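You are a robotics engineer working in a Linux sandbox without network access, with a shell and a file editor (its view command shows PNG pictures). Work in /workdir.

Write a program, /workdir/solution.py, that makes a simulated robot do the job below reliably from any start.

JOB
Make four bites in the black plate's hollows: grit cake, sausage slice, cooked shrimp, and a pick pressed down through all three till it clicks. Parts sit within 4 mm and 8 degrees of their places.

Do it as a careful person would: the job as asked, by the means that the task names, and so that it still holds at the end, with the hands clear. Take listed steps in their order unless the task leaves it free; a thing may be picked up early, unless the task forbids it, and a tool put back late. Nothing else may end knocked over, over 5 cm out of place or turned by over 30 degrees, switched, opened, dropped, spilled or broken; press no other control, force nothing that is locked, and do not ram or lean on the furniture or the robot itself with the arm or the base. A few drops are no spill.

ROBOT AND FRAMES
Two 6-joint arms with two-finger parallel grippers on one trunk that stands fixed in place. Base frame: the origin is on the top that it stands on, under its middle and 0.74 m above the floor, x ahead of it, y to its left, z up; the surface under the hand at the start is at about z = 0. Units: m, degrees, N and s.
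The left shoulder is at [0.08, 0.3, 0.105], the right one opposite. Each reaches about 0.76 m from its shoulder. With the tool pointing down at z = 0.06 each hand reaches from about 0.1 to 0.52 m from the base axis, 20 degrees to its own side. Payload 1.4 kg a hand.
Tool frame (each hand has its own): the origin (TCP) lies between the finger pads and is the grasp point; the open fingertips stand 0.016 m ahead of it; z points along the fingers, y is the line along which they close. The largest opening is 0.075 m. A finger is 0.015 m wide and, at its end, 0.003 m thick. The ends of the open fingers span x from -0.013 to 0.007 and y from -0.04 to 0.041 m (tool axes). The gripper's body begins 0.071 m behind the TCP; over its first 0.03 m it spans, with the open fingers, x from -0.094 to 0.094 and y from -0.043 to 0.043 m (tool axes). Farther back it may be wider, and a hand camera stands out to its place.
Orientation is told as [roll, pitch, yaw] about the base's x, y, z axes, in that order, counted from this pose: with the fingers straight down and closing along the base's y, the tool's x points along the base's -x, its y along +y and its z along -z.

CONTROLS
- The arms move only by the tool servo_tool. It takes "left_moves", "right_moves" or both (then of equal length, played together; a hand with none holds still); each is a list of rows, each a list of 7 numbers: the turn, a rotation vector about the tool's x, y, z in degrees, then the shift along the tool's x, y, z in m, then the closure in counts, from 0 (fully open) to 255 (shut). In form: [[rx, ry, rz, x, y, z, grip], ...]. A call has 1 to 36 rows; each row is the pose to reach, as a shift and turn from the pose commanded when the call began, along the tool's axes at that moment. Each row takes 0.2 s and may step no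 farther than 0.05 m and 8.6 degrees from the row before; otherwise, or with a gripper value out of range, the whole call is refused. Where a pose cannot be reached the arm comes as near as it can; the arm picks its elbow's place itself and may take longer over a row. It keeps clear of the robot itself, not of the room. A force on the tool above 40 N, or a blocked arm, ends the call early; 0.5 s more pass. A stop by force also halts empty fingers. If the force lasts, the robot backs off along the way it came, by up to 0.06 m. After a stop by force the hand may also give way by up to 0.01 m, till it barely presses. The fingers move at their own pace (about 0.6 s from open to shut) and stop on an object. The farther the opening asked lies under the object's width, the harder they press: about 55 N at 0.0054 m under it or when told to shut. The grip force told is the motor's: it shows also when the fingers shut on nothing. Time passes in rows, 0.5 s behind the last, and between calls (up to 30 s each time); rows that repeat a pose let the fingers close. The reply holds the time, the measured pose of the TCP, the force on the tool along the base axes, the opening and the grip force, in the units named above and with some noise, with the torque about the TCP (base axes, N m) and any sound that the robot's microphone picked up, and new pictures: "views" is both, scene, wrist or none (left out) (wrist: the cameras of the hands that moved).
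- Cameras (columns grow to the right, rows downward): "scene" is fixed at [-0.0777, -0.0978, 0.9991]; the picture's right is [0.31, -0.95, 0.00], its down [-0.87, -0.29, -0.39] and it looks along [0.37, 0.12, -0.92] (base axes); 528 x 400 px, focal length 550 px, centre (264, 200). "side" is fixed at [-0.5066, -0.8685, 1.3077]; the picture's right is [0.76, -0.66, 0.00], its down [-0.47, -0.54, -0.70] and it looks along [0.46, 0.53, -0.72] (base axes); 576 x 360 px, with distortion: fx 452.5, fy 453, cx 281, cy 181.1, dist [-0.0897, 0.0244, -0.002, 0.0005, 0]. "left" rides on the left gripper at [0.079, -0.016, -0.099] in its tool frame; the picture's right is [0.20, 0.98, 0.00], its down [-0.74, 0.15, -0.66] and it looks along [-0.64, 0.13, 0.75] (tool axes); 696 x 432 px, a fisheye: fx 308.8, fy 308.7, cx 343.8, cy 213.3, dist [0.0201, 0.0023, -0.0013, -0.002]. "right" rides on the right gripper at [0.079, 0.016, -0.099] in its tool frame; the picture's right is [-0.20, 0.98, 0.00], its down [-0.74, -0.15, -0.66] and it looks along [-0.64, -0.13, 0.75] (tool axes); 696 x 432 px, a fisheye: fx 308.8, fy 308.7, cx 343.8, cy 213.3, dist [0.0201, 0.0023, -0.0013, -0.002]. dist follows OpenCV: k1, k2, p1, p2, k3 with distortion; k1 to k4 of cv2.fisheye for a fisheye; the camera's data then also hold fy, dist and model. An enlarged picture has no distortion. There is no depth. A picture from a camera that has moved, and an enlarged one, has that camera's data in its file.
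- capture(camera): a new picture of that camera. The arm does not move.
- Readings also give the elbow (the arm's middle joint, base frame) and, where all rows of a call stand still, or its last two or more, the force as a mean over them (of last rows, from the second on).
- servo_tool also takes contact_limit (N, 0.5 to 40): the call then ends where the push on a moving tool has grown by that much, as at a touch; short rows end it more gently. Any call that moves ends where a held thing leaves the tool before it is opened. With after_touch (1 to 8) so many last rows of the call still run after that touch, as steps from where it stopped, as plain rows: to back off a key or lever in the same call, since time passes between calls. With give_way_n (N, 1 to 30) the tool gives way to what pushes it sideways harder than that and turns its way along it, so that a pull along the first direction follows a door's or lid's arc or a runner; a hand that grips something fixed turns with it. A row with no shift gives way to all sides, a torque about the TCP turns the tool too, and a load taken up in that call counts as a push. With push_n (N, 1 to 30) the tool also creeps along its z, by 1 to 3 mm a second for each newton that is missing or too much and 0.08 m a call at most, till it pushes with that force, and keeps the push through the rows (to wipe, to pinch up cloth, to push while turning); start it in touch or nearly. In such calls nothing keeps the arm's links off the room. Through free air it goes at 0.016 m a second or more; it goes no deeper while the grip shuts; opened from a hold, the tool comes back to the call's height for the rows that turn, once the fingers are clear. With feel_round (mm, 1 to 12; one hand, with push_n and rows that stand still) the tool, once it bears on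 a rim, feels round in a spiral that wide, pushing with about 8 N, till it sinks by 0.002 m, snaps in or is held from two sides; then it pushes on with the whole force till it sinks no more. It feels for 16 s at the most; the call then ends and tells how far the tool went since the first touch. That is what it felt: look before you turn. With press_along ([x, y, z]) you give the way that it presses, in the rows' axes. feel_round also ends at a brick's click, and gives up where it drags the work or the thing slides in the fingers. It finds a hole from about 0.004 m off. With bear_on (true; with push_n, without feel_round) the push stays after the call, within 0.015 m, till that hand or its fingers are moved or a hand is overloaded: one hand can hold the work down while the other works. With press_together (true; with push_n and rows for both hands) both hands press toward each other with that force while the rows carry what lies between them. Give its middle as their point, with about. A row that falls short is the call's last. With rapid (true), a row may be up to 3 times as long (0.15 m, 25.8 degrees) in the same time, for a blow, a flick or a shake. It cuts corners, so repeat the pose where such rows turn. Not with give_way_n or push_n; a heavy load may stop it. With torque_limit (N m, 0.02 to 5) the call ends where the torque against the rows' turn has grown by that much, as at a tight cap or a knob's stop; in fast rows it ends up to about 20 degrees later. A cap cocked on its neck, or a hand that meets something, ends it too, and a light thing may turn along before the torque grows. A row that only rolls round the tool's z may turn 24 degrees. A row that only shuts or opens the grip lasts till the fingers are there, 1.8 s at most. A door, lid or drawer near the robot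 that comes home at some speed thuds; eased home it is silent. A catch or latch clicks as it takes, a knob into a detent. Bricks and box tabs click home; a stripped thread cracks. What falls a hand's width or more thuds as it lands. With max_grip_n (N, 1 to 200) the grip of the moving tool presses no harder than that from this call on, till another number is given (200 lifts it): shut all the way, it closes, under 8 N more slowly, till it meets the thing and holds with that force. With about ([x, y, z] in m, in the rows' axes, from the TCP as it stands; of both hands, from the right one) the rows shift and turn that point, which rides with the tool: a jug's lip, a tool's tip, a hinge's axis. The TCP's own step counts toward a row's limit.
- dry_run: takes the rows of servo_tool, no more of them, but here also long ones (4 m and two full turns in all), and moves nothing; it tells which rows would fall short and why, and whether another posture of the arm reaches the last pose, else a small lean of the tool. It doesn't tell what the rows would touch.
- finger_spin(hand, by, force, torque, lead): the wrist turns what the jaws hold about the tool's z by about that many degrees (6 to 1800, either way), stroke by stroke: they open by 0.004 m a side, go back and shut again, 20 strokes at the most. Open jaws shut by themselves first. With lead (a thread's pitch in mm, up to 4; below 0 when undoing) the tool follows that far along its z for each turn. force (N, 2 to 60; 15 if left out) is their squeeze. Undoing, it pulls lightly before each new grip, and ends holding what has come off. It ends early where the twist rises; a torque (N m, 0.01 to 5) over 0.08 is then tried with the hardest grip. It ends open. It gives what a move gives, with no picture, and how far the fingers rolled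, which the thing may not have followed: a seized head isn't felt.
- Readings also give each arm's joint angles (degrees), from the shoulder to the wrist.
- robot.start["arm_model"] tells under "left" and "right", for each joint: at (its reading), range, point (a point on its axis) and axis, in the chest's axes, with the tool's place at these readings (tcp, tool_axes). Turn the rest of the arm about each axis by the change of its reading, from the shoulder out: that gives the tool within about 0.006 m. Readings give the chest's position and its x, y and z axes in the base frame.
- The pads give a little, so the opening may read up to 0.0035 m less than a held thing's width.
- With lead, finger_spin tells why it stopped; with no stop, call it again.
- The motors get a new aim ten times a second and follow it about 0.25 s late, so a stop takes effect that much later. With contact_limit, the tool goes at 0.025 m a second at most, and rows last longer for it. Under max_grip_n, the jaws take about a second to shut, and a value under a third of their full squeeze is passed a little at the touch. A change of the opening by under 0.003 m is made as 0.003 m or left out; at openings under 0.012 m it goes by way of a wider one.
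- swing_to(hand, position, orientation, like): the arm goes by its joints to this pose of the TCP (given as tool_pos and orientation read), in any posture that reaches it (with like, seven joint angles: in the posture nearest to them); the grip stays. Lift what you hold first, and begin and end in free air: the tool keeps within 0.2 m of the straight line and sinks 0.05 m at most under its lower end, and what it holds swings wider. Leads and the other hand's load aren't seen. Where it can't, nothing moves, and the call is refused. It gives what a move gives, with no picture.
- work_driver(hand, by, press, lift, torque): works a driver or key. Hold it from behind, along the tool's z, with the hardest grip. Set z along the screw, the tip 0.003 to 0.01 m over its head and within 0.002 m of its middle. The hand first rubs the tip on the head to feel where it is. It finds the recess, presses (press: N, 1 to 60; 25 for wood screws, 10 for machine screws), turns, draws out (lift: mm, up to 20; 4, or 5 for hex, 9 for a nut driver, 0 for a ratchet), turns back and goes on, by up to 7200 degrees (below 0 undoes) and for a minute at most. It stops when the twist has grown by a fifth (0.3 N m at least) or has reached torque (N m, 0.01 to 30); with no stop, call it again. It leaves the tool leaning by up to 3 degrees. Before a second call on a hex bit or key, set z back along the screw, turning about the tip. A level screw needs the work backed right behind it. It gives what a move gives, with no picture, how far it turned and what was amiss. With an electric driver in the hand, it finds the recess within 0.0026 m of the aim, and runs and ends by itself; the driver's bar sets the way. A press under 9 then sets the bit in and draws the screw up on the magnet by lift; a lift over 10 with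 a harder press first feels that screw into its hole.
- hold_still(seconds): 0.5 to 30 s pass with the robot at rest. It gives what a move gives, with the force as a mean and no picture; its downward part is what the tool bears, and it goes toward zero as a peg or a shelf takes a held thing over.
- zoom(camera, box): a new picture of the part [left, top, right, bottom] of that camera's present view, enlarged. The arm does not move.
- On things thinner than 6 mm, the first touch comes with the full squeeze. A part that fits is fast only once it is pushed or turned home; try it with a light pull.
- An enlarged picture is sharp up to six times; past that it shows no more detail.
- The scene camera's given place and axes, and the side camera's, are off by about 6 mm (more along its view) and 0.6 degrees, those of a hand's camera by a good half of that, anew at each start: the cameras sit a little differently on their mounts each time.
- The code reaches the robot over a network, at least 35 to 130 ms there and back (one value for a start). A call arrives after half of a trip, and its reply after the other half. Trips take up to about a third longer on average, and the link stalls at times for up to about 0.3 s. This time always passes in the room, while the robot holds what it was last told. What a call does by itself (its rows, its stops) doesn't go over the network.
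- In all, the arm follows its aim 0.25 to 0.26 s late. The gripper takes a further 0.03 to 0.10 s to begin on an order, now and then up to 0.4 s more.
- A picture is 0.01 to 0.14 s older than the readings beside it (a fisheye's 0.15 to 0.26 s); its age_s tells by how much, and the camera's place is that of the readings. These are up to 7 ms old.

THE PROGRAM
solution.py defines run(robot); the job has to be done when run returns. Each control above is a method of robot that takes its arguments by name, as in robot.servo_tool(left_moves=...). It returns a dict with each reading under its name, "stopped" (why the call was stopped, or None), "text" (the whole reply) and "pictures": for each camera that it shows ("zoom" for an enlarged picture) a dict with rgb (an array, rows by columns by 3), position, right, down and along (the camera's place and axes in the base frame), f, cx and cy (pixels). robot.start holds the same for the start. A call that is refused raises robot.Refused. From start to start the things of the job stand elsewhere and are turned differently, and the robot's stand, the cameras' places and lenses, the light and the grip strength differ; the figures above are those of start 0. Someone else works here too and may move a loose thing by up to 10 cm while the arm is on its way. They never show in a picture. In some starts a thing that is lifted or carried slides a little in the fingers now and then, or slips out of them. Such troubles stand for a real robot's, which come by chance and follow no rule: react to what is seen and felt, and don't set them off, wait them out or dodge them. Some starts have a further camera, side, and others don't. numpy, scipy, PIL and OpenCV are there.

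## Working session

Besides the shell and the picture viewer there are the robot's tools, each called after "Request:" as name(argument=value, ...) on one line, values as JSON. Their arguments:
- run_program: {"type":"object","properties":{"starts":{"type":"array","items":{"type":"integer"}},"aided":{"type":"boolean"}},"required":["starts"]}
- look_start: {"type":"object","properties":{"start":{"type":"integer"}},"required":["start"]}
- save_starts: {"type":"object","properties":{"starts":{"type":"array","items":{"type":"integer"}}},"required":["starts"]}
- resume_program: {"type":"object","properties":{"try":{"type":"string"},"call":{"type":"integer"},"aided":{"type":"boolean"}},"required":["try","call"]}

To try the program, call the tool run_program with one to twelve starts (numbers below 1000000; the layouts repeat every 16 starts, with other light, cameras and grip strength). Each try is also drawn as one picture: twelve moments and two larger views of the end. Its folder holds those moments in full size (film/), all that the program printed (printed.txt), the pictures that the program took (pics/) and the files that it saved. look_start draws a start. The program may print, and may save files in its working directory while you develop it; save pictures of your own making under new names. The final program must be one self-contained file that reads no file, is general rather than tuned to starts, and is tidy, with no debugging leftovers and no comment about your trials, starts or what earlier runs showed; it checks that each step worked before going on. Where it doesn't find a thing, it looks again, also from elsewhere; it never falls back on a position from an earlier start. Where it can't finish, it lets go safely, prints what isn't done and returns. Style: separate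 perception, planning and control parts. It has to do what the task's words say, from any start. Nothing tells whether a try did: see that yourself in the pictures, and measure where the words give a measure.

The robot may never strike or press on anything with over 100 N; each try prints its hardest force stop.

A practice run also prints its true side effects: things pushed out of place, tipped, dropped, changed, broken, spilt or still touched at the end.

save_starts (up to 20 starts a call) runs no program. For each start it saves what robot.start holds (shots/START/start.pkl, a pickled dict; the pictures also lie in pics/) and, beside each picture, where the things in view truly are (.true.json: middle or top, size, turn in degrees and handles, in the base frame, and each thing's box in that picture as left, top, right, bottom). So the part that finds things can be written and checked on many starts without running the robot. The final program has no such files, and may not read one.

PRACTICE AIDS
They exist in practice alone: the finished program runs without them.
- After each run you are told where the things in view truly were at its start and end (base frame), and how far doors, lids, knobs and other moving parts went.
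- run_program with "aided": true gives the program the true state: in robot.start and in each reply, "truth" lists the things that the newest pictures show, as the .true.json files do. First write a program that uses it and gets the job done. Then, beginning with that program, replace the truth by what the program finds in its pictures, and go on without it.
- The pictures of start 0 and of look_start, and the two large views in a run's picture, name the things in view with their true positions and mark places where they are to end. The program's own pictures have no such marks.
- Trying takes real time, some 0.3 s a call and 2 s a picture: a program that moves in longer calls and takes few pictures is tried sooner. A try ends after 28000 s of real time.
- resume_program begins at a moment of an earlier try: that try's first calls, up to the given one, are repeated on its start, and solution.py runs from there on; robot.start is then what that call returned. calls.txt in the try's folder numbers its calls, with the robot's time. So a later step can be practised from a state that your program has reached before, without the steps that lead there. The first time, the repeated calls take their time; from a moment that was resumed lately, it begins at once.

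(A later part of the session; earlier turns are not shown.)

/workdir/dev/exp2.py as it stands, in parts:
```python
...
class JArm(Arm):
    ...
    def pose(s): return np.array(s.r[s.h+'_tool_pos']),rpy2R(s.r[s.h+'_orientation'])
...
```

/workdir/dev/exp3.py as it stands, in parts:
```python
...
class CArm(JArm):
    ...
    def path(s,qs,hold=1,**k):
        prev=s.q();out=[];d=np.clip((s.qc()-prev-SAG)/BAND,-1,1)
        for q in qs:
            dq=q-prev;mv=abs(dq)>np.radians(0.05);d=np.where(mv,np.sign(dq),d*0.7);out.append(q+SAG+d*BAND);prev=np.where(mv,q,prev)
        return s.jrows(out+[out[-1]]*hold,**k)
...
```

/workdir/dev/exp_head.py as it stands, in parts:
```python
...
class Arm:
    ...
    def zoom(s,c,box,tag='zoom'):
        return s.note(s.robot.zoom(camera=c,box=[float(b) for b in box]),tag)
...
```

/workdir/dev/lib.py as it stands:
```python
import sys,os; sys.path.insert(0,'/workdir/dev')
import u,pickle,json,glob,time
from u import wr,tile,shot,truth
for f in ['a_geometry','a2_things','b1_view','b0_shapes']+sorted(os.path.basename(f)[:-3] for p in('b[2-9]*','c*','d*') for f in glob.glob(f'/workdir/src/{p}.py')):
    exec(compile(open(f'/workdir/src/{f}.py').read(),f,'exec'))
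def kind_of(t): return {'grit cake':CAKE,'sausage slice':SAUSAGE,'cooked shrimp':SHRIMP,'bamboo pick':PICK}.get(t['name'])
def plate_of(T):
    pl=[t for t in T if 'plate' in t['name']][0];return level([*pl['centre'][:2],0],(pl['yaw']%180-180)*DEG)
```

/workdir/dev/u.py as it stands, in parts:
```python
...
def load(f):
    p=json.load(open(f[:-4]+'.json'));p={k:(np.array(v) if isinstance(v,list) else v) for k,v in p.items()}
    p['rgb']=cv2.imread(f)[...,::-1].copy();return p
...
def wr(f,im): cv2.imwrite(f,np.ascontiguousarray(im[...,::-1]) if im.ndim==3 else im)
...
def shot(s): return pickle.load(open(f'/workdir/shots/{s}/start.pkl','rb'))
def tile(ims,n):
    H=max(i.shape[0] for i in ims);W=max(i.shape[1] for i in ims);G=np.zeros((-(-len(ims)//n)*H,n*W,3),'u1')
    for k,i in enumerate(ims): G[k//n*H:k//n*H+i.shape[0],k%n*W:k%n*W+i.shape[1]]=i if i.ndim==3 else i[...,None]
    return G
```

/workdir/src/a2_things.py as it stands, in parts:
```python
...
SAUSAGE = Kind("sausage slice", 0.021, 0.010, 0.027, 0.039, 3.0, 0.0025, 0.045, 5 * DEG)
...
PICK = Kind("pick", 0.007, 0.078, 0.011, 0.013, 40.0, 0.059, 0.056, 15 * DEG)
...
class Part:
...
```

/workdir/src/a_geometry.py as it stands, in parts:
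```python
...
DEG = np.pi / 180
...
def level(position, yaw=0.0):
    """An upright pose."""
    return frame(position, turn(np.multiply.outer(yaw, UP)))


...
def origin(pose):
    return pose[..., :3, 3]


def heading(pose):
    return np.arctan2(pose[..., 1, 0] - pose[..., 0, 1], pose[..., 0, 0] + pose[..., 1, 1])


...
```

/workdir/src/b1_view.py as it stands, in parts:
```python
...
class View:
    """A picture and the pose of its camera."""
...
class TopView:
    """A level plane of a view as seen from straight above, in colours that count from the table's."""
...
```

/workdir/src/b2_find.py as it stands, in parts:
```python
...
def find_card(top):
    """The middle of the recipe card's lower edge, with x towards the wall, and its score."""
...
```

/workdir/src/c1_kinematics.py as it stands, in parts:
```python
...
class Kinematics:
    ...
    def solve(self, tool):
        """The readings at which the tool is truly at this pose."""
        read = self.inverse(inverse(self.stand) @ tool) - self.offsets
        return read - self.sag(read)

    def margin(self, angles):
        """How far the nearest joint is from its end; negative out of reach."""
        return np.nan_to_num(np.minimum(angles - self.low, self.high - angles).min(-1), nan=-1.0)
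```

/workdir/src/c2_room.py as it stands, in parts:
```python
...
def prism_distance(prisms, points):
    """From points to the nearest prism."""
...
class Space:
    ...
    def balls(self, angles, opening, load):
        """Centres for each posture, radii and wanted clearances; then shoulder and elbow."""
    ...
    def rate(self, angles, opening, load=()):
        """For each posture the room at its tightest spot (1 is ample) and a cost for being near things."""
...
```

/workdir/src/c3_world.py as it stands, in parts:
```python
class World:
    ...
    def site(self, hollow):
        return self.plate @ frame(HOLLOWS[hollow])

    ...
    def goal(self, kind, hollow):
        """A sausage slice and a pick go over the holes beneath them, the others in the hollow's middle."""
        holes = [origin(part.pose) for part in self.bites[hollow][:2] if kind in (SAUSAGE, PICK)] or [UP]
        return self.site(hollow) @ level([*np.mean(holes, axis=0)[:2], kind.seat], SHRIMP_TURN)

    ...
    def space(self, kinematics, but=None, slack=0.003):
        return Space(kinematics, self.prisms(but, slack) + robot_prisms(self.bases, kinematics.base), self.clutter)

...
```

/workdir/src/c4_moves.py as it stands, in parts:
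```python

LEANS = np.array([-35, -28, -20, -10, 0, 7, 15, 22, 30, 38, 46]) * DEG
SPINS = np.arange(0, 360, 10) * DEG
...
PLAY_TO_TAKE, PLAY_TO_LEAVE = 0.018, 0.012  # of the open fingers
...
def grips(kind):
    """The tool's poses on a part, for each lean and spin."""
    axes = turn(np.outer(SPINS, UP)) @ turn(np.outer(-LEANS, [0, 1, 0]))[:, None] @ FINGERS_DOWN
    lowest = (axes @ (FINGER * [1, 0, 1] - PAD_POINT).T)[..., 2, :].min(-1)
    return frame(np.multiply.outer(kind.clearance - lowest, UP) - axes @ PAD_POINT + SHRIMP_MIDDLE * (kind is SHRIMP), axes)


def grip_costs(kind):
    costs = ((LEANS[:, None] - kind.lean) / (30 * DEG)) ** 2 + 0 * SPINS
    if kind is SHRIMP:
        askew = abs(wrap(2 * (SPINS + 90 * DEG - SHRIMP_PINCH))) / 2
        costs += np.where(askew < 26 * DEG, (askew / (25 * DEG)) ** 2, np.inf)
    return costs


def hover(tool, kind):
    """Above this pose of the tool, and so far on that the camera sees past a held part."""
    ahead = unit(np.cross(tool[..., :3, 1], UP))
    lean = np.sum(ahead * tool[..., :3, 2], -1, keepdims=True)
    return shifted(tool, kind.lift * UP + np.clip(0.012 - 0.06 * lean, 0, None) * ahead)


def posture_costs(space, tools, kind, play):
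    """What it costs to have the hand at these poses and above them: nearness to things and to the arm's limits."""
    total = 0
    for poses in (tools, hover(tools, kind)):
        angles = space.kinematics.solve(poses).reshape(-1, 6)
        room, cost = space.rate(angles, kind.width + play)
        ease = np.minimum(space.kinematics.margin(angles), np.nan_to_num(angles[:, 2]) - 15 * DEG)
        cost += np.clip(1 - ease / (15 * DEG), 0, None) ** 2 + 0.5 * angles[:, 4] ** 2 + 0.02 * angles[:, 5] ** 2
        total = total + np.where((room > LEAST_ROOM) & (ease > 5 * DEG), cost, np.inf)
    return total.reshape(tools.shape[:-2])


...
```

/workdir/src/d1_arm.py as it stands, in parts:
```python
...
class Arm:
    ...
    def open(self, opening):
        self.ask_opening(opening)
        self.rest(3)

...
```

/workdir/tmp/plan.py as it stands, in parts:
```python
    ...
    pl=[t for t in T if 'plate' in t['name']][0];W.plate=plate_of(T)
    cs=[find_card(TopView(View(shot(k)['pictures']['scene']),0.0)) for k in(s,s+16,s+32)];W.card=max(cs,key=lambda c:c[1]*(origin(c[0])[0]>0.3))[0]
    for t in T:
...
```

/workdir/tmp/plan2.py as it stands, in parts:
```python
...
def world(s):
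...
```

```bash
cd /workdir; export OMP_NUM_THREADS=1; python - <<'E'
s=open('tmp/plan.py').read()
s=s.replace("cs=[find_card(TopView(View(shot(k)['pictures']['scene']),0.0)) for k in(s,s+16,s+32)];W.card=max(cs,key=lambda c:c[1]*(origin(c[0])[0]>0.3))[0]","W.card=pickle.load(open(f'tmp/card{s}.pkl','rb'))[1]")
open('tmp/plan.py','w').write(s)
E
(python tmp/plan.py 0 1 2 3 4 5 6 7 > tmp/o1.txt 2>&1 &  python tmp/plan.py 8 9 10 11 12 13 14 15 > tmp/o2.txt 2>&1; wait); cat tmp/o1.txt tmp/o2.txt; tail -30 runs/018_start12/calls.txt | cut -c1-150; cat dev/t*.py 2>/dev/null | head -0; ls dev
```

```text
0 4s [7, 7] grL0:0.0/7 grL2:0.0/7 grL1:0.1/0 grR3:0.1/7 saL0:0.0/7 shL0:0.2/0 piR0:0.1/22 saR2:0.0/7 saR3:0.3/10 saL1:0.0/7 shL1:0.6/7 shR3:0.3/15 shR2:0.9/0 piR3:0.0/15 piR1:0.0/15 piR2:0.0/15
1 4s [7, 7] grR3:0.0/7 grL1:0.0/7 grL0:0.0/7 grL2:0.1/15 saL0:0.0/7 shL0:0.2/7 piR0:0.0/15 saR2:0.0/7 saR3:0.0/7 saL1:0.0/7 shR2:0.1/7 shR3:0.1/0 shR1:1.6/15 piR3:0.0/15 piR1:0.0/15 piR2:0.0/15
2 4s [7, 7] grL2:0.0/7 grL0:0.0/7 grL3:0.0/7 grL1:0.3/10 saL0:0.0/7 shL0:0.2/7 piL0:0.3/30 saL3:0.0/7 saL1:0.1/0 saL2:0.3/22 shL2:0.0/7 shL3:0.9/0 RELAY0.6 shL1:0.3/7 piL1:0.3/30 piR3:0.1/22 piR2:0.5/30
3 4s [7, 7] grL0:0.0/7 grL2:0.0/7 grL3:0.0/7 grL1:0.0/7 saL0:0.0/7 shL0:0.1/0 piR0:0.1/22 saR2:0.2/0 saR3:0.6/10 saL1:1.2/30 shL2:0.1/7 shR3:0.1/7 shR1:0.6/0 piR2:0.0/15 piR3:0.0/15 piR1:0.0/15
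4 4s [7, 7] grL0:0.0/7 grL1:0.1/15 grR3:0.1/7 grL2:1.3/38 saL0:0.0/7 shR0:1.2/0 piR0:0.1/22 saR2:0.0/7 saR3:0.3/0 FAIL shR3:0.1/7 shR2:1.3/0 piR3:0.0/15 piR2:0.0/15
5 4s [7, 7] grL1:0.0/7 grL0:0.0/7 grL2:0.0/7 grL3:0.1/15 saL0:0.0/0 shL0:0.2/0 piL0:0.3/30 saL2:0.0/7 saL1:0.0/7 saR3:2.1/20 shL2:0.1/7 shL1:1.2/0 shR3:1.5/0 piR2:0.0/15 piR3:0.0/15 piR1:0.1/22
6 4s [7, 7] grL1:0.0/7 grL3:0.0/7 grL0:0.0/0 grL2:0.2/15 saL0:0.0/7 shL0:0.1/0 piL0:0.3/30 saL2:0.0/7 saL1:0.0/7 saR3:0.0/7 shL2:0.1/7 shL3:1.1/7 RELAY0.5 shL1:0.2/7 piL1:0.3/30 piR3:0.0/15 piR2:0.1/22
7 4s [7, 7] grL0:0.0/7 grL1:0.0/7 grR3:0.0/7 grR2:0.0/7 saL0:0.1/15 shL0:1.2/0 piR0:0.6/38 saR3:0.1/0 saL1:0.0/7 saL2:0.0/7 shL1:0.2/15 shL2:0.2/7 RELAY0.5 shL3:0.2/15 piR3:0.0/15 piR2:0.0/15 piR1:0.1/22
8 4s [7, 7] grL0:0.0/7 grL1:0.0/7 grL2:0.0/7 grL3:0.1/15 saL0:1.1/30 shL0:0.1/7 piR0:0.3/30 saR3:0.0/7 saL2:0.0/7 saL1:0.0/7 shL1:0.3/7 shR3:0.5/15 shR2:1.7/15 piR3:0.0/15 piR2:0.0/15 piR1:0.1/22
9 4s [7, 7] grL1:0.0/7 grL2:0.0/7 grL3:0.0/7 grL0:0.0/7 saL0:2.2/28 shL0:0.1/7 piL0:0.1/22 saL2:0.0/7 saL1:0.0/7 saR3:0.0/7 shL2:0.1/7 shL1:1.2/0 RELAY0.3 shL3:0.1/7 piL1:0.2/22 piR3:0.0/15 piR2:0.1/22
10 3s [7, 7] grL2:0.0/7 grL3:0.0/7 grL1:0.0/7 grL0:2.3/28 saL0:0.0/7 shL0:0.1/0 piL0:0.6/38 saL1:0.0/7 saL2:0.0/7 saR3:0.0/7 shL1:0.2/7 shL3:1.0/7 shL2:1.9/10 piR3:0.0/15 piR2:0.1/22 piR1:0.3/30
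11 3s [7, 7] grR3:0.0/7 grL0:0.0/7 grL1:0.2/15 grL2:0.3/22 saL0:0.0/7 shL0:1.0/15 piR0:0.0/15 saR2:0.0/7 saR3:0.2/0 saL1:0.1/15 shR2:0.1/7 shR3:0.4/15 shR1:1.7/0 piR2:0.0/15 piR1:0.0/15 piR3:0.0/15
12 4s [7, 7] grL3:0.0/7 grL0:0.0/7 grL2:0.0/7 grL1:1.9/38 saL0:0.0/7 shL0:0.2/0 piR0:0.8/38 saR3:0.0/7 saL1:0.2/15 saR2:1.4/22 shL2:0.1/7 shL1:0.3/7 shL3:0.4/15 piR1:0.0/15 piR2:0.0/15 piR3:0.0/15
13 3s [7, 7] grL0:0.0/7 grL1:0.1/7 grL2:0.3/22 grR3:0.2/15 saL0:0.0/7 shR0:1.3/7 piR0:0.0/15 saR2:0.0/7 saR3:0.0/7 saL1:0.1/15 shL1:0.6/15 shR2:0.3/15 shR3:0.5/22 piR1:0.0/15 piR3:0.0/15 piR2:0.0/15
14 4s [7, 7] grL0:0.0/7 grL2:0.0/7 grL1:0.0/7 grR3:0.0/7 saL0:0.0/7 shL0:0.2/15 piL0:0.2/22 saL1:0.9/22 saR3:0.0/7 saR2:0.1/7 shR3:0.7/22 shL1:0.4/7 shR2:2.0/7 piR3:0.0/15 piR2:0.0/15 piR1:0.1/22
15 4s [7, 7] grL1:0.0/7 grL3:0.0/7 grL0:0.0/7 grL2:0.0/7 saL0:2.0/20 shL0:0.1/7 piL0:0.9/38 saL2:0.0/7 saR3:0.0/7 saL1:1.2/20 shL2:0.2/0 shL3:0.2/7 shL1:0.3/0 piR3:0.0/15 piR2:0.0/15 piR1:0.1/22
183 220.9 s zoom
184 222.6 s servo_tool
185 222.7 s capture
186 222.8 s zoom
187 226.5 s servo_tool
188 226.6 s capture
189 226.7 s zoom
190 231.3 s servo_tool
191 231.4 s capture
192 231.6 s zoom
193 236.2 s servo_tool
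194 236.3 s capture
195 236.4 s zoom
196 240.4 s servo_tool
197 240.5 s capture
198 240.6 s zoom
199 244.8 s servo_tool
200 244.9 s capture
201 245.0 s zoom
202 250.4 s servo_tool
203 250.5 s capture
204 250.6 s zoom
205 253.7 s servo_tool
206 253.8 s capture
207 253.9 s zoom
208 255.9 s servo_tool
209 256.0 s capture
210 256.1 s zoom
211 264.1 s servo_tool
212 265.3 s servo_tool
build.sh
exp2.py
exp3.py
exp_head.py
kin.py
lib.py
log.py
u.py
```

```bash
cd /workdir; export OMP_NUM_THREADS=1; cat > tmp/plan4.py <<'E'
import sys; sys.path.insert(0,"/workdir/tmp")
from plan2 import *
s=int(sys.argv[1])
arms,W=world(s);print('card',origin(W.card),heading(W.card)/DEG,'plate',origin(W.plate),heading(W.plate)/DEG)
for p in W.loose:
    c=[(posture_costs(W.space(a.kinematics,p),p.pose@grips(p.kind),p.kind,PLAY_TO_TAKE)+grip_costs(p.kind)) for a in arms]
    print(p.kind.name,origin(p.pose).round(3),[(round(float(x.min()),1),np.round(LEANS[np.isfinite(x).any(1)]/DEG).astype(int).tolist()) for x in c])
for h in range(4):
    c=[posture_costs(W.space(a.kinematics),W.goal(SAUSAGE,h)@grips(SAUSAGE),SAUSAGE,PLAY_TO_LEAVE) for a in arms]
    print(h,origin(W.site(h)).round(3),[(round(float(x.min()),1),np.round(LEANS[np.isfinite(x).any(1)]/DEG).astype(int).tolist()) for x in c])
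E
python tmp/plan4.py 4
```

```text
[([0.536, -0.2], np.float64(0.87)), ([0.536, -0.2], np.float64(0.87)), ([0.539, -0.2], np.float64(0.88)), ([0.536, -0.2], np.float64(0.87))]
card [ 0.539 -0.2    0.   ] 0.5903495160465799 plate [ 0.293 -0.161  0.   ] -91.0
grit cake [0.462 0.164 0.   ] [(1.5, [38, 46]), (0.0, [-35, -28, -20, -10, 0, 7, 15, 22, 30, 38, 46])]
sausage slice [0.093 0.03  0.   ] [(0.3, [-35, -28, -20, -10, 0, 7, 15, 30, 38, 46]), (0.8, [-35, -28, -20, -10, 0, 7, 22, 30, 38, 46])]
shrimp [ 0.463 -0.081  0.004] [(0.2, [-28, -20, -10, 0, 7, 15, 22, 30, 38, 46]), (2.0, [38, 46])]
grit cake [ 0.079 -0.107  0.   ] [(0.1, [-35, -28, -20, -10, 0, 7, 15, 22, 30, 38, 46]), (0.4, [-35, -28, -20, -10, 0, 22, 30, 38, 46])]
sausage slice [0.336 0.057 0.   ] [(0.0, [-35, -28, -20, -10, 0, 7, 15, 22, 30, 38, 46]), (0.0, [-28, -20, -10, 0, 7, 15, 22, 30, 38, 46])]
shrimp [ 0.458 -0.159  0.004] [(0.1, [-20, -10, 0, 7, 15, 22, 30, 38, 46]), (1.8, [38])]
grit cake [0.607 0.098 0.   ] [(inf, []), (1.4, [38, 46])]
sausage slice [ 0.256 -0.571  0.   ] [(0.0, [-35, -28, -20, -10, 0, 7, 15, 22, 30, 38, 46]), (inf, [])]
shrimp [ 0.451 -0.235  0.004] [(0.1, [-28, -20, -10, 0, 7, 15, 22, 30, 38, 46]), (inf, [])]
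grit cake [0.34  0.175 0.   ] [(0.7, [-28, 30, 38, 46]), (0.0, [-35, -28, -20, -10, 0, 7, 15, 22, 30, 38, 46])]
sausage slice [ 0.615 -0.477  0.   ] [(4.0, [46]), (inf, [])]
shrimp [ 0.444 -0.313  0.004] [(0.0, [0, 7, 15, 22, 30, 38, 46]), (inf, [])]
pick [ 0.319 -0.491  0.005] [(0.0, [-35, -28, -20, -10, 0, 7, 15, 22, 30, 38, 46]), (inf, [])]
pick [ 0.364 -0.5    0.005] [(0.0, [-35, -28, -20, -10, 0, 7, 15, 22, 30, 38, 46]), (inf, [])]
pick [ 0.409 -0.509  0.005] [(0.0, [-35, -28, -20, -10, 15, 22, 30, 38, 46]), (inf, [])]
0 [ 0.295 -0.044  0.   ] [(0.0, [-35, -28, -20, -10, 0, 7, 15, 22, 30, 38, 46]), (0.0, [-35, -28, -20, -10, 0, 7, 15, 22, 30, 38, 46])]
1 [ 0.294 -0.122  0.   ] [(0.0, [-35, -28, -20, -10, 0, 7, 15, 22, 30, 38, 46]), (0.0, [-35, -28, -20, -10, 15, 22, 30, 38, 46])]
2 [ 0.292 -0.2    0.   ] [(0.0, [-35, -28, -20, -10, 0, 7, 15, 22, 30, 38, 46]), (0.0, [30, 38, 46])]
3 [ 0.291 -0.278  0.   ] [(0.0, [-35, -28, -20, -10, 0, 7, 15, 22, 30, 38, 46]), (0.0, [46])]
```

View /workdir/shots/4/pics/000_scene.png

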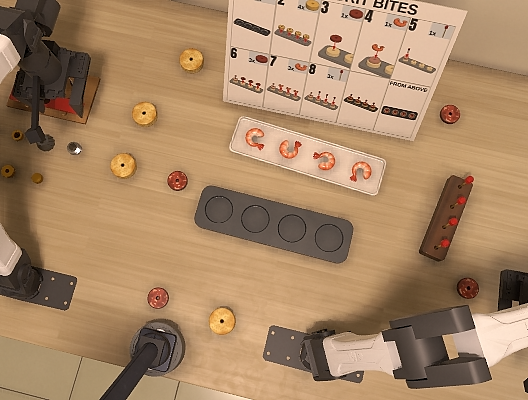

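```bash
cd /workdir; export OMP_NUM_THREADS=1; cat > tmp/plan5.py <<'E'
import sys; sys.path.insert(0,"/workdir/tmp")
from plan2 import *
import lib
arms,W=world(4);a=arms[0];K=a.kinematics;p=[p for p in W.loose if p.kind is SAUSAGE and origin(p.pose)[0]>0.6][0]
W.loose.append(Part(PICK,level([0.454,-0.518,0.005])))
sp=W.space(K,p)
lib.LEANS=LEANS=np.arange(20,66,4)*DEG
tl=(p.pose@grips(p.kind));op=p.kind.width+PLAY_TO_TAKE
for i,l in enumerate(LEANS):
    Q=K.solve(tl[i]);Q2=K.solve(hover(tl[i],p.kind))
    r1,r2=sp.rate(Q,op)[0],sp.rate(Q2,op)[0];e1,e2=K.margin(Q)/DEG,K.margin(Q2)/DEG
    j=np.argmax(np.minimum(r1,r2)+np.nan_to_num(Q[:,2])*0.5)
    if r1[j]==-1: print(round(l/DEG),'none');continue
    ce,ra,wa,(sh,el)=sp.balls(Q[j][None],op,());d=(np.minimum(prism_distance(sp.prisms,ce),ce[...,2])-ra)[0];b=np.argmin(d/wa)
    print('lean',round(l/DEG),(Q[j]/DEG).round(),(Q2[j]/DEG).round(),'room %.2f %.2f ease %.0f %.0f'%(r1[j],r2[j],e1[j],e2[j]),'ball',b,(ce[0,b]).round(3),'%.4f %.2f'%(d[b],d[b]/wa[b]))
print(K.low/DEG,K.high/DEG)
E
python tmp/plan5.py
```

```text
[([0.536, -0.2], np.float64(0.87)), ([0.536, -0.2], np.float64(0.87)), ([0.539, -0.2], np.float64(0.88)), ([0.536, -0.2], np.float64(0.87))]
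20 none
24 none
lean 28 [-18.  62.  22.  67.   1.   2.] [nan nan nan nan nan nan] room -0.55 -1.00 ease 34 -57 ball 9 [ 0.603 -0.417  0.082] -0.0137 -0.55
lean 32 [-20.  57.  32.  60.  12.  21.] [-20.  60.  17.  73.  12.  21.] room -0.37 -0.36 ease 42 29 ball 11 [ 0.636 -0.421  0.116] -0.0092 -0.37
lean 36 [-20.  52.  43.  50.  14.  20.] [-20.  52.  34.  60.  14.  20.] room -0.35 -0.20 ease 51 41 ball 11 [ 0.628 -0.421  0.118] -0.0088 -0.35
lean 40 [-21.  48.  52.  42.  16.  20.] [-21.  47.  44.  51.  16.  20.] room -0.33 0.03 ease 60 51 ball 11 [ 0.621 -0.422  0.119] -0.0083 -0.33
lean 44 [-25.  59.  31.  63.  37.  51.] [-25.  61.  17.  75.  37.  51.] room 0.42 0.44 ease 39 27 ball 11 [ 0.586 -0.431  0.119] 0.0105 0.42
lean 48 [-26.  56.  39.  56.  40.  50.] [-26.  56.  29.  66.  40.  50.] room 0.19 0.43 ease 46 36 ball 31 [ 0.483 -0.547  0.025] 0.0046 0.19
lean 52 [-23.  41.  72.  17.  21.  17.] [-23.  38.  67.  26.  21.  17.] room -0.23 0.71 ease 67 67 ball 31 [ 0.465 -0.471  0.014] -0.0057 -0.23
lean 56 [-21.  38.  81.   5.  12.   9.] [-21.  34.  77.  13.  12.   9.] room -0.65 0.55 ease 76 76 ball 31 [ 0.468 -0.445  0.004] -0.0161 -0.65
lean 60 [-18.  37.  87.  -5.   2.   1.] [-18.  32.  83.   4.   2.   1.] room -1.06 0.12 ease 69 78 ball 31 [ 0.477 -0.421 -0.007] -0.0266 -1.06
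lean 64 [-18.  37.  91. -13.   2.   1.] [-18.  31.  88.  -4.   2.   1.] room -1.48 0.09 ease 61 70 ball 31 [ 0.478 -0.421 -0.017] -0.0369 -1.48
[-147.996  -88.001  -11.775  -74.215  -87.996 -118.005] [173.004 117.999 161.225 101.785  88.004 117.995]
```

```bash
cd /workdir; export OMP_NUM_THREADS=1; python - <<'E'
p='src/c4_moves.py';s=open(p).read()
s=s.replace("LEANS = np.array([-35, -28, -20, -10, 0, 7, 15, 22, 30, 38, 46]) * DEG","LEANS = np.array([-35, -28, -20, -10, 0, 7, 15, 22, 29, 35, 40, 44, 48]) * DEG")
s=s.replace("np.nan_to_num(angles[:, 2]) - 15 * DEG)","0.6 * np.nan_to_num(angles[:, 2] - 5 * DEG))")
open(p,'w').write(s)
E
python tmp/plan.py 4; ls runs/008_start0/pics | tail -20; ls runs/007_start0/pics | tail -30; python - <<'E'
import json,glob
for f in sorted(glob.glob('/workdir/runs/018_start12/pics/*zoom*.json'))[:2]+sorted(glob.glob('/workdir/runs/008_start0/pics/*zoom*.json'))[:2]:
    print(f,open(f).read()[:600])
from PIL import Image
for f in sorted(glob.glob('/workdir/runs/018_start12/pics/*zoom*.png'))[:3]: print(Image.open(f).size)
E
cat dev/u.py
```

```text
4 4s [7, 7] grL0:0.0/7 grL1:0.1/15 grR3:0.1/7 grL2:1.2/35 saL0:0.0/7 shR0:1.2/0 piR0:0.1/22 saR2:0.0/7 saR3:0.3/0 FAIL shR3:0.1/7 shR2:1.3/0 piR3:0.0/15 piR2:0.0/15
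190_right.json
190_right.png
192_right.json
192_right.png
194_right.json
194_right.png
197_right.json
197_right.png
199_right.json
199_right.png
200_zoom.json
200_zoom.png
201_scene.json
201_scene.png
203_right.json
203_right.png
205_right.json
205_right.png
206_zoom.json
206_zoom.png
086_left.json
086_left.png
088_left.json
088_left.png
091_left.json
091_left.png
093_left.json
093_left.png
096_left.json
096_left.png
099_left.json
099_left.png
101_left.json
101_left.png
102_zoom.json
102_zoom.png
104_left.json
104_left.png
106_left.json
106_left.png
109_left.json
109_left.png
111_scene.json
111_scene.png
112_zoom.json
112_zoom.png
119_right.json
119_right.png
120_zoom.json
120_zoom.png
/workdir/runs/018_start12/pics/031_zoom.json {"position": [0.0453, 0.4657, 0.2559], "right": [-0.9395, -0.3158, -0.1324], "down": [-0.1697, 0.0933, 0.981], "along": [-0.2974, 0.9443, -0.1412], "f": 570.6, "cx": 330.5, "cy": 461.8, "age_s": 0.172}
/workdir/runs/018_start12/pics/034_zoom.json {"position": [0.0453, 0.4658, 0.2558], "right": [-0.9393, -0.3163, -0.1325], "down": [-0.1696, 0.093, 0.9811], "along": [-0.298, 0.9441, -0.141], "f": 570.6, "cx": 330.5, "cy": 461.8, "age_s": 0.165}
/workdir/runs/008_start0/pics/124_zoom.json {"position": [0.1426, -0.2443, 0.1508], "right": [-0.255, 0.965, 0.0609], "down": [0.4736, 0.0699, 0.878], "along": [0.843, 0.2527, -0.4749], "f": 570.6, "cx": 330.5, "cy": 461.8, "age_s": 0.211}
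/workdir/runs/008_start0/pics/130_zoom.json {"position": [0.1407, -0.2472, 0.2095], "right": [-0.2559, 0.9648, 0.062], "down": [0.4747, 0.0695, 0.8774], "along": [0.8422, 0.254, -0.4757], "f": 570.6, "cx": 330.5, "cy": 461.8, "age_s": 0.206}
(696, 696)
(696, 696)
(696, 696)
import sys; sys.path.insert(0,'/workdir/dev')
from exp_head import *
import json
def load(f):
    p=json.load(open(f[:-4]+'.json'));p={k:(np.array(v) if isinstance(v,list) else v) for k,v in p.items()}
    p['rgb']=cv2.imread(f)[...,::-1].copy();return p
def rect(pic,c,yaw,w,h,z,res):
    u,v=np.meshgrid(np.arange(-w/2,w/2,res),np.arange(h/2,-h/2,-res))
    a=np.radians(yaw);P=np.stack([c[0]+u*np.cos(a)-v*np.sin(a),c[1]+u*np.sin(a)+v*np.cos(a),z+0*u],-1)
    uv=project(pic,P.reshape(-1,3)).reshape(*u.shape,2).astype('f4')-0.5
    return cv2.remap(pic['rgb'],uv[...,0],uv[...,1],cv2.INTER_CUBIC)
def wr(f,im): cv2.imwrite(f,np.ascontiguousarray(im[...,::-1]) if im.ndim==3 else im)
J=[0,1,3,4,5,6]
class Kin:
    def __init__(s,start,h):
        m=start['arm_model'][h];s.q0=np.radians(m['at'])[J];s.pt=np.array(m['point'])[J]+[0,0,0.105];s.ax=np.array(m['axis'])[J];s.ax/=np.linalg.norm(s.ax,axis=1)[:,None]
        s.p0=np.array(m['tcp'])+[0,0,0.105];s.R0=Rot.from_matrix(np.array(m['tool_axes']).T).as_matrix()
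    def fk(s,q):
        R=np.eye(3);t=np.zeros(3);Jm=np.zeros((6,6));A=[];P=[]
        for i in range(6):
            A.append(R@s.ax[i]);P.append(R@s.pt[i]+t)
            Ri=Rot.from_rotvec(s.ax[i]*(q[i]-s.q0[i])).as_matrix()
            t=t+R@(s.pt[i]-Ri@s.pt[i]);R=R@Ri
        p=R@s.p0+t;A=np.array(A)
        return p,R@s.R0,np.vstack([np.cross(A,p-np.array(P)).T,A.T])
    def ik(s,p,R,q):
        q=q.copy()
        for _ in range(20):
            a,b,Jm=s.fk(q);e=np.r_[p-a,Rot.from_matrix(R@b.T).as_rotvec()]
            q+=np.linalg.solve(Jm,e)
            if abs(e).max()<1e-6:break
        return q
import glob
np.set_printoptions(suppress=True,linewidth=200,precision=3)
def truth(s):
    T={}
    for f in glob.glob(f'/workdir/shots/{s}/pics/*.true.json'):
        for t in json.load(open(f))['things']: T[(t['name'],tuple(t['centre']))]=t
    return list(T.values())
def shot(s): return pickle.load(open(f'/workdir/shots/{s}/start.pkl','rb'))
def tile(ims,n):
    H=max(i.shape[0] for i in ims);W=max(i.shape[1] for i in ims);G=np.zeros((-(-len(ims)//n)*H,n*W,3),'u1')
    for k,i in enumerate(ims): G[k//n*H:k//n*H+i.shape[0],k%n*W:k%n*W+i.shape[1]]=i if i.ndim==3 else i[...,None]
    return G
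```

```bash
cd /workdir; export OMP_NUM_THREADS=1; sed -i 's/lib.LEANS=LEANS=np.arange(20,66,4)\*DEG/lib.LEANS=LEANS=np.array([35,40,42,44,46,48])*DEG/; s/^W.loose.append(Part(PICK,level(\[0.454,-0.518,0.005\])))/W.loose.append(Part(PICK,level([0.454,-0.518,0.005])));W.stands.append(post(level([0.454,-0.518,0]),HOLDER_RADIUS,HOLDER_TOP))/' tmp/plan5.py; python tmp/plan5.py; python - <<'E'
import sys; sys.path.insert(0,"/workdir/dev")
from u import *
fs=sorted(glob.glob('runs/008_start0/pics/*zoom.png'))[-12:]
print(fs)
wr('tmp/a.png',tile([cv2.resize(cv2.imread(f)[...,::-1],(348,348),interpolation=cv2.INTER_AREA) for f in fs],4))
E
```

```text
[([0.536, -0.2], np.float64(0.87)), ([0.536, -0.2], np.float64(0.87)), ([0.539, -0.2], np.float64(0.88)), ([0.536, -0.2], np.float64(0.87))]
lean 35 [-20.  53.  41.  53.  13.  20.] [-20.  53.  30.  63.  13.  20.] room -0.36 -0.25 ease 49 39 ball 11 [ 0.63  -0.421  0.117] -0.0089 -0.36
lean 40 [-21.  48.  52.  42.  16.  20.] [-21.  47.  44.  51.  16.  20.] room -0.33 0.03 ease 60 51 ball 11 [ 0.621 -0.422  0.119] -0.0083 -0.33
lean 42 [-21.  47.  56.  37.  16.  20.] [-21.  45.  49.  46.  16.  20.] room -0.32 0.16 ease 64 55 ball 11 [ 0.617 -0.422  0.119] -0.0081 -0.32
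lean 44 [-22.  45.  60.  33.  17.  19.] [-22.  43.  53.  42.  17.  19.] room -0.32 0.28 ease 68 60 ball 11 [ 0.613 -0.422  0.119] -0.0079 -0.32
lean 46 [-22.  44.  63.  29.  18.  19.] [-22.  41.  57.  38.  18.  19.] room -0.30 0.40 ease 70 64 ball 11 [ 0.609 -0.423  0.119] -0.0074 -0.30
lean 48 [-22.  43.  66.  25.  19.  18.] [-22.  40.  61.  34.  19.  18.] room -0.24 0.53 ease 69 68 ball 11 [ 0.605 -0.423  0.119] -0.0061 -0.24
[-147.996  -88.001  -11.775  -74.215  -87.996 -118.005] [173.004 117.999 161.225 101.785  88.004 117.995]
['runs/008_start0/pics/124_zoom.png', 'runs/008_start0/pics/130_zoom.png', 'runs/008_start0/pics/133_zoom.png', 'runs/008_start0/pics/140_zoom.png', 'runs/008_start0/pics/147_zoom.png', 'runs/008_start0/pics/153_zoom.png', 'runs/008_start0/pics/200_zoom.png', 'runs/008_start0/pics/206_zoom.png']
```

View /workdir/tmp/a.png

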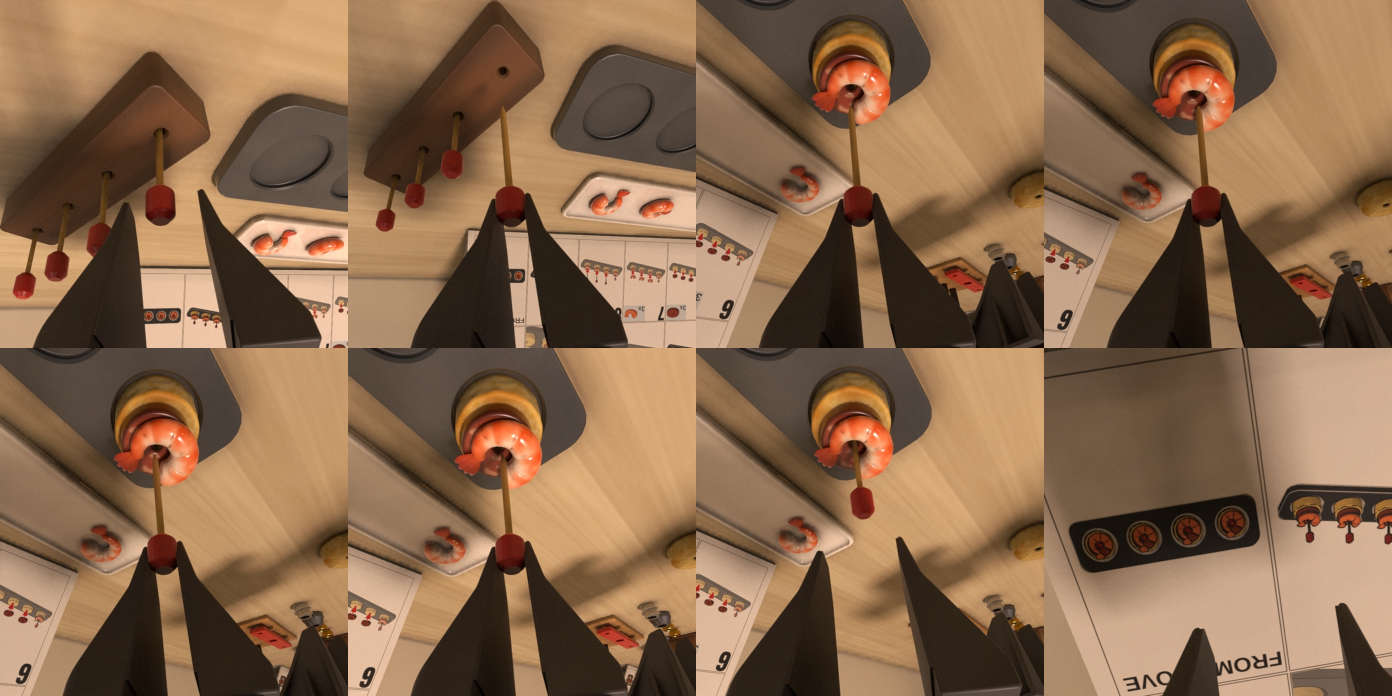

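```bash
cd /workdir; export OMP_NUM_THREADS=1; sed -i 's/j=np.argmax(np.minimum(r1,r2)+np.nan_to_num(Q\[:,2\])\*0.5)/j=np.argmax(np.minimum(r1,r2))/; s/np.array(\[35,40,42,44,46,48\])/np.array([35,38,40,42,44,46,48,50,52])/' tmp/plan5.py; sed -i 's/^tl=(p.pose@grips/lib.SPINS=SPINS=np.arange(0,360,float(sys.argv[1]))*DEG\ntl=(p.pose@grips/' tmp/plan5.py; python tmp/plan5.py 10; python tmp/plan5.py 2
```

```text
[([0.536, -0.2], np.float64(0.87)), ([0.536, -0.2], np.float64(0.87)), ([0.539, -0.2], np.float64(0.88)), ([0.536, -0.2], np.float64(0.87))]
lean 35 [-20.  53.  41.  53.  13.  20.] [-20.  53.  30.  63.  13.  20.] room -0.36 -0.25 ease 49 39 ball 11 [ 0.63  -0.421  0.117] -0.0089 -0.36
lean 38 [-23.  58.  33.  61.  27.  40.] [-23.  60.  18.  73.  27.  40.] room -0.29 -0.09 ease 41 28 ball 11 [ 0.605 -0.422  0.118] -0.0072 -0.29
lean 40 [-24.  56.  37.  57.  28.  40.] [-23.  56.  26.  68.  28.  40.] room -0.32 -0.25 ease 45 34 ball 31 [ 0.476 -0.521  0.045] -0.0080 -0.32
lean 42 [-25.  61.  27.  67.  35.  51.] [-25.  67.   4.  83.  35.  51.] room -0.26 0.45 ease 35 16 ball 31 [ 0.485 -0.546  0.04 ] -0.0064 -0.26
lean 44 [-22.  45.  60.  33.  17.  19.] [-22.  43.  53.  42.  17.  19.] room -0.32 0.28 ease 68 60 ball 11 [ 0.613 -0.422  0.119] -0.0079 -0.32
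lean 46 [-22.  44.  63.  29.  18.  19.] [-22.  41.  57.  38.  18.  19.] room -0.30 0.40 ease 70 64 ball 11 [ 0.609 -0.423  0.119] -0.0074 -0.30
lean 48 [-22.  43.  66.  25.  19.  18.] [-22.  40.  61.  34.  19.  18.] room -0.24 0.53 ease 69 68 ball 11 [ 0.605 -0.423  0.119] -0.0061 -0.24
lean 50 [-22.  42.  69.  21.  20.  18.] [-22.  39.  64.  30.  20.  18.] room -0.17 0.65 ease 68 68 ball 11 [ 0.602 -0.423  0.119] -0.0042 -0.17
lean 52 [-23.  41.  72.  17.  21.  17.] [-23.  38.  67.  26.  21.  17.] room -0.23 0.53 ease 67 67 ball 31 [ 0.465 -0.471  0.014] -0.0057 -0.23
[-147.996  -88.001  -11.775  -74.215  -87.996 -118.005] [173.004 117.999 161.225 101.785  88.004 117.995]
[([0.536, -0.2], np.float64(0.87)), ([0.536, -0.2], np.float64(0.87)), ([0.539, -0.2], np.float64(0.88)), ([0.536, -0.2], np.float64(0.87))]
lean 35 [-20.  52.  43.  51.  11.  17.] [-20.  52.  32.  61.  11.  17.] room -0.32 -0.27 ease 51 41 ball 10 [ 0.606 -0.422  0.098] -0.0080 -0.32
lean 38 [-23.  60.  27.  66.  29.  45.] [-23.  67.   4.  83.  29.  45.] room -0.19 0.10 ease 36 15 ball 11 [ 0.601 -0.423  0.118] -0.0047 -0.19
lean 40 [-24.  60.  29.  64.  31.  47.] [-24.  63.  12.  78.  31.  47.] room -0.20 0.14 ease 37 23 ball 31 [ 0.481 -0.536  0.045] -0.0050 -0.20
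lean 42 [-25.  61.  27.  67.  35.  51.] [-25.  67.   4.  83.  35.  51.] room -0.26 0.45 ease 35 16 ball 31 [ 0.485 -0.546  0.04 ] -0.0064 -0.26
lean 44 [-26.  61.  27.  66.  38.  53.] [-26.  66.   7.  81.  38.  53.] room -0.21 0.64 ease 35 19 ball 31 [ 0.486 -0.551  0.035] -0.0052 -0.21
lean 46 [-26.  62.  27.  67.  40.  56.] [-26.  67.   7.  81.  40.  56.] room -0.04 0.84 ease 35 19 ball 31 [ 0.488 -0.556  0.03 ] -0.0011 -0.04
lean 48 [-27.  63.  26.  67.  43.  58.] [-27.  68.   4.  83.  43.  58.] room 0.16 1.04 ease 34 16 ball 31 [ 0.491 -0.56   0.025] 0.0041 0.16
lean 50 [-28.  61.  30.  64.  45.  58.] [-27.  63.  15.  76.  45.  57.] room -0.02 0.88 ease 38 25 ball 31 [ 0.49  -0.561  0.019] -0.0005 -0.02
lean 52 [-28.  60.  33.  61.  47.  57.] [-28.  61.  22.  72.  47.  57.] room -0.23 0.72 ease 41 30 ball 31 [ 0.49  -0.561  0.014] -0.0057 -0.23
[-147.996  -88.001  -11.775  -74.215  -87.996 -118.005] [173.004 117.999 161.225 101.785  88.004 117.995]
```

```bash
cd /workdir; python - <<'E'
import sys; sys.path.insert(0,"/workdir/dev")
from u import *
for s in (4,20,36):
    p=shot(s)['pictures'];print(list(p))
ims=[cv2.resize(shot(4)['pictures'][k]['rgb'],None,fx=1,fy=1) for k in shot(4)['pictures'] if k!='scene']
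wr('tmp/a.png',tile(ims,2))
E
```

```text
['scene', 'right', 'left', 'side']
['scene', 'right', 'left', 'side']
['scene', 'right', 'left', 'side']
```

View /workdir/tmp/a.png

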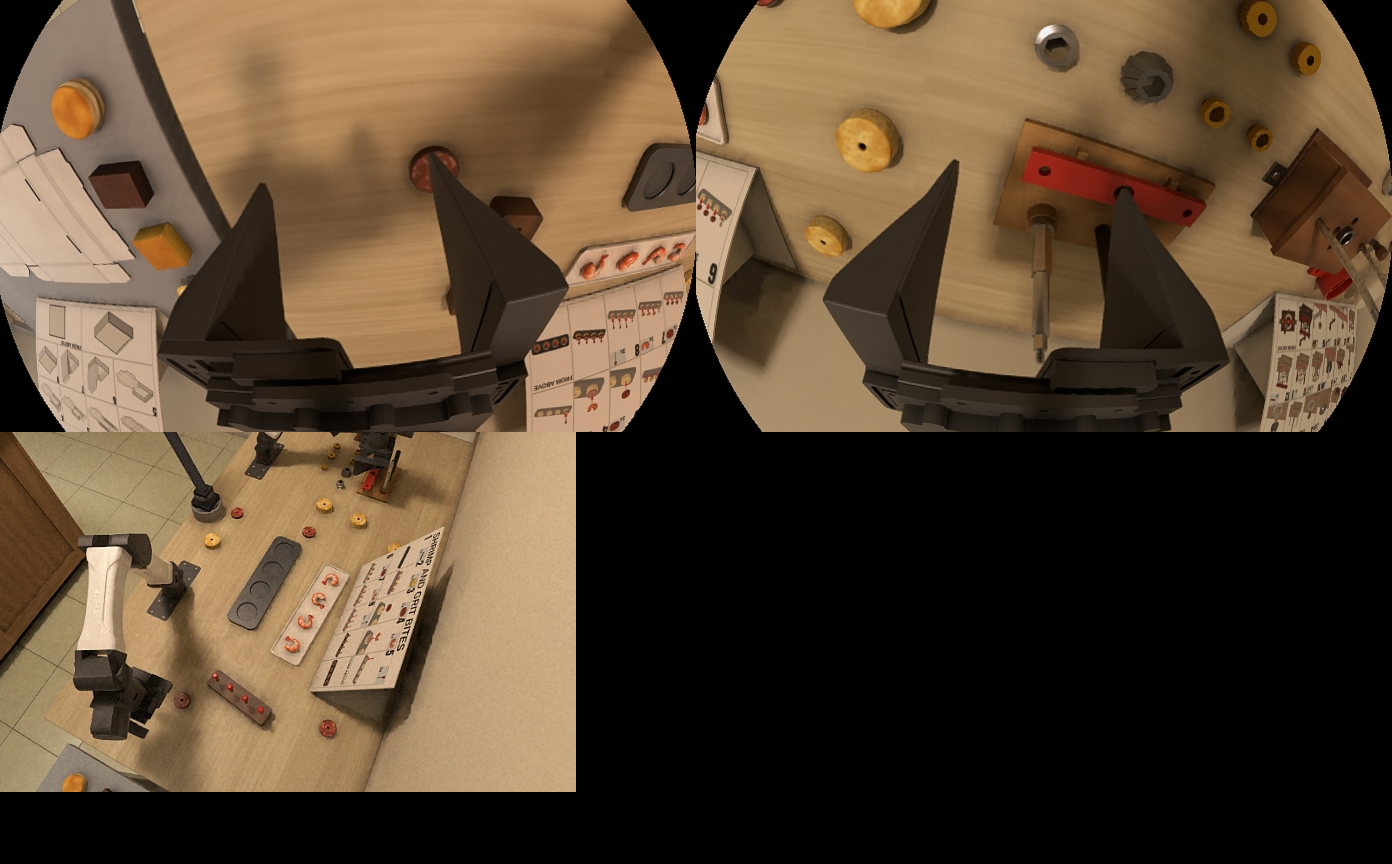

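```bash
cd /workdir; python - <<'E'
import sys; sys.path.insert(0,"/workdir/dev")
from u import *
a=cv2.imread('runs/008_start0/pics/130_zoom.png')[...,::-1][190:470,270:390]
b=cv2.imread('runs/008_start0/pics/133_zoom.png')[...,::-1][190:470,270:390]
c=cv2.imread('runs/008_start0/pics/124_zoom.png')[...,::-1][190:470,270:390]
wr('tmp/a.png',cv2.resize(np.hstack([a,b,c]),None,fx=3,fy=3,interpolation=cv2.INTER_CUBIC))
E
cat runs/008_start0/printed.txt | tail -40 | cut -c1-200
```

```text
2 [5.38, 10.81, 3.96]
   in pick [0.279, 0.127, 0.07] -84.0 2 [0.03, 0.109] tcp [0.2802 0.1318 0.1071] F [4.2, 9.1, 2.7] 0.0125 27.8
3 [4.39, 8.97, 3.11]
   in pick [0.278, 0.128, 0.067] -85.0 2 [0.028, 0.106] tcp [0.2792 0.1321 0.1045] F [3.5, 7.8, 2.4] 0.0125 27.8
4 [3.75, 7.92, 3.18]
   in pick [0.279, 0.128, 0.066] -84.0 2 [0.027, 0.105] tcp [0.2809 0.1314 0.1031] F [2.5, 7.2, 2.6] 0.0125 27.9
5 [3.06, 6.07, 2.77]
   in pick [0.279, 0.128, 0.064] -84.0 2 [0.025, 0.104] tcp [0.2788 0.133  0.1017] F [2.2, 5.2, 1.7] 0.0125 27.3
6 [2.79, 6.07, 2.14]
   in pick [0.279, 0.128, 0.061] -84.0 2 [0.021, 0.1] tcp [0.2811 0.1316 0.0982] F [2.8, 5.9, 1.4] 0.0125 27.4
7 [3.16, 6.51, 2.41]
   in pick [0.279, 0.128, 0.058] -84.0 2 [0.019, 0.097] tcp [0.2788 0.1332 0.0953] F [2.5, 5.9, 1.2] 0.0125 27.6
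8 [2.3, 6.34, 1.98]
   in pick [0.28, 0.128, 0.054] -84.0 2 [0.014, 0.093] tcp [0.2814 0.1317 0.0907] F [2.9, 5.7, 1.6] 0.0125 28.0
9 [2.24, 3.76, 0.96]
   in pick [0.28, 0.129, 0.051] -83.0 1 [0.012, 0.091] tcp [0.2786 0.1334 0.0889] F [3.6, 3.9, 2.2] 0.0125 27.4
10 [4.0, 9.44, 4.4]
   in pick [0.28, 0.129, 0.051] -83.0 1 [0.012, 0.09] tcp [0.2809 0.1324 0.0885] F [2.1, 6.2, 3.2] 0.0125 27.1
11 [1.56, 1.82, 2.43]
   in pick [0.28, 0.129, 0.051] -83.0 0 [0.012, 0.09] tcp [0.2786 0.1329 0.0883] F [1.1, -0.2, 1.9] 0.0125 27.3
12 [-0.47, 1.03, 5.03]
   in pick [0.28, 0.129, 0.051] -82.0 1 [0.012, 0.09] tcp [0.2812 0.133  0.0875] F [-2.4, -2.9, 1.7] 0.0125 27.5
13 [2.19, 4.5, 6.66]
   in pick [0.28, 0.13, 0.051] -81.0 2 [0.012, 0.09] tcp [0.2799 0.135  0.0874] F [0.7, 3.6, 5.9] 0.0125 27.4
14 [0.43, 1.93, 6.1]
   in pick [0.281, 0.132, 0.05] -77.0 6 [0.011, 0.09] tcp [0.2837 0.1378 0.0862] F [0.1, 0.7, 5.3] 0.0125 27.0
15 [2.27, 3.84, 7.85]
   in pick [0.282, 0.132, 0.05] -76.0 7 [0.01, 0.09] tcp [0.2822 0.1395 0.086 ] F [1.9, 3.5, 6.5] 0.0125 26.6
16 [1.6, 4.91, 8.16]
   in pick [0.282, 0.133, 0.05] -74.0 9 [0.009, 0.09] tcp [0.2848 0.1399 0.0845] F [0.2, 2.8, 6.4] 0.0125 26.5
17 [0.83, 1.47, 6.94]
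   in pick [0.283, 0.134, 0.049] -74.0 11 [0.009, 0.089] tcp [0.2837 0.1422 0.0841] F [2.5, 3.0, 7.9] 0.0125 26.5
18 [3.37, 7.4, 9.55]
   in pick [0.283, 0.134, 0.049] -73.0 13 [0.009, 0.089] tcp [0.2864 0.1423 0.0837] F [2.8, 5.8, 9.5] 0.0125 26.6
19 [1.97, 3.39, 10.19]
   in pick [0.283, 0.135, 0.049] -72.0 15 [0.009, 0.089] tcp [0.2853 0.1451 0.0829] F [1.7, 3.9, 9.5] 0.0125 26.8
  grip 0.035 0.0356 0.0 153.8
   open pick [0.283, 0.135, 0.049] -73.0 14 [0.009, 0.089] tcp [0.2814 0.1382 0.0649] F [-0.7, -1.7, 1.1] 0.0356 0.0
   after pick [0.283, 0.135, 0.049] -73.0 14 [0.009, 0.089] tcp [0.2792 0.1268 0.1354] F [-3.4, -7.3, -2.7] 0.0356 0.1
[{'name': 'sausage slice', 'centre': [0.281, 0.131, 0.032], 'size': [0.042, 0.04, 0.01], 'yaw': -88.0, 'tilt': 0, 'foot_top_z': [0.027, 0.037]}, {'name': 'cooked shrimp', 'centre': [0.28, 0.132, 0.044
```

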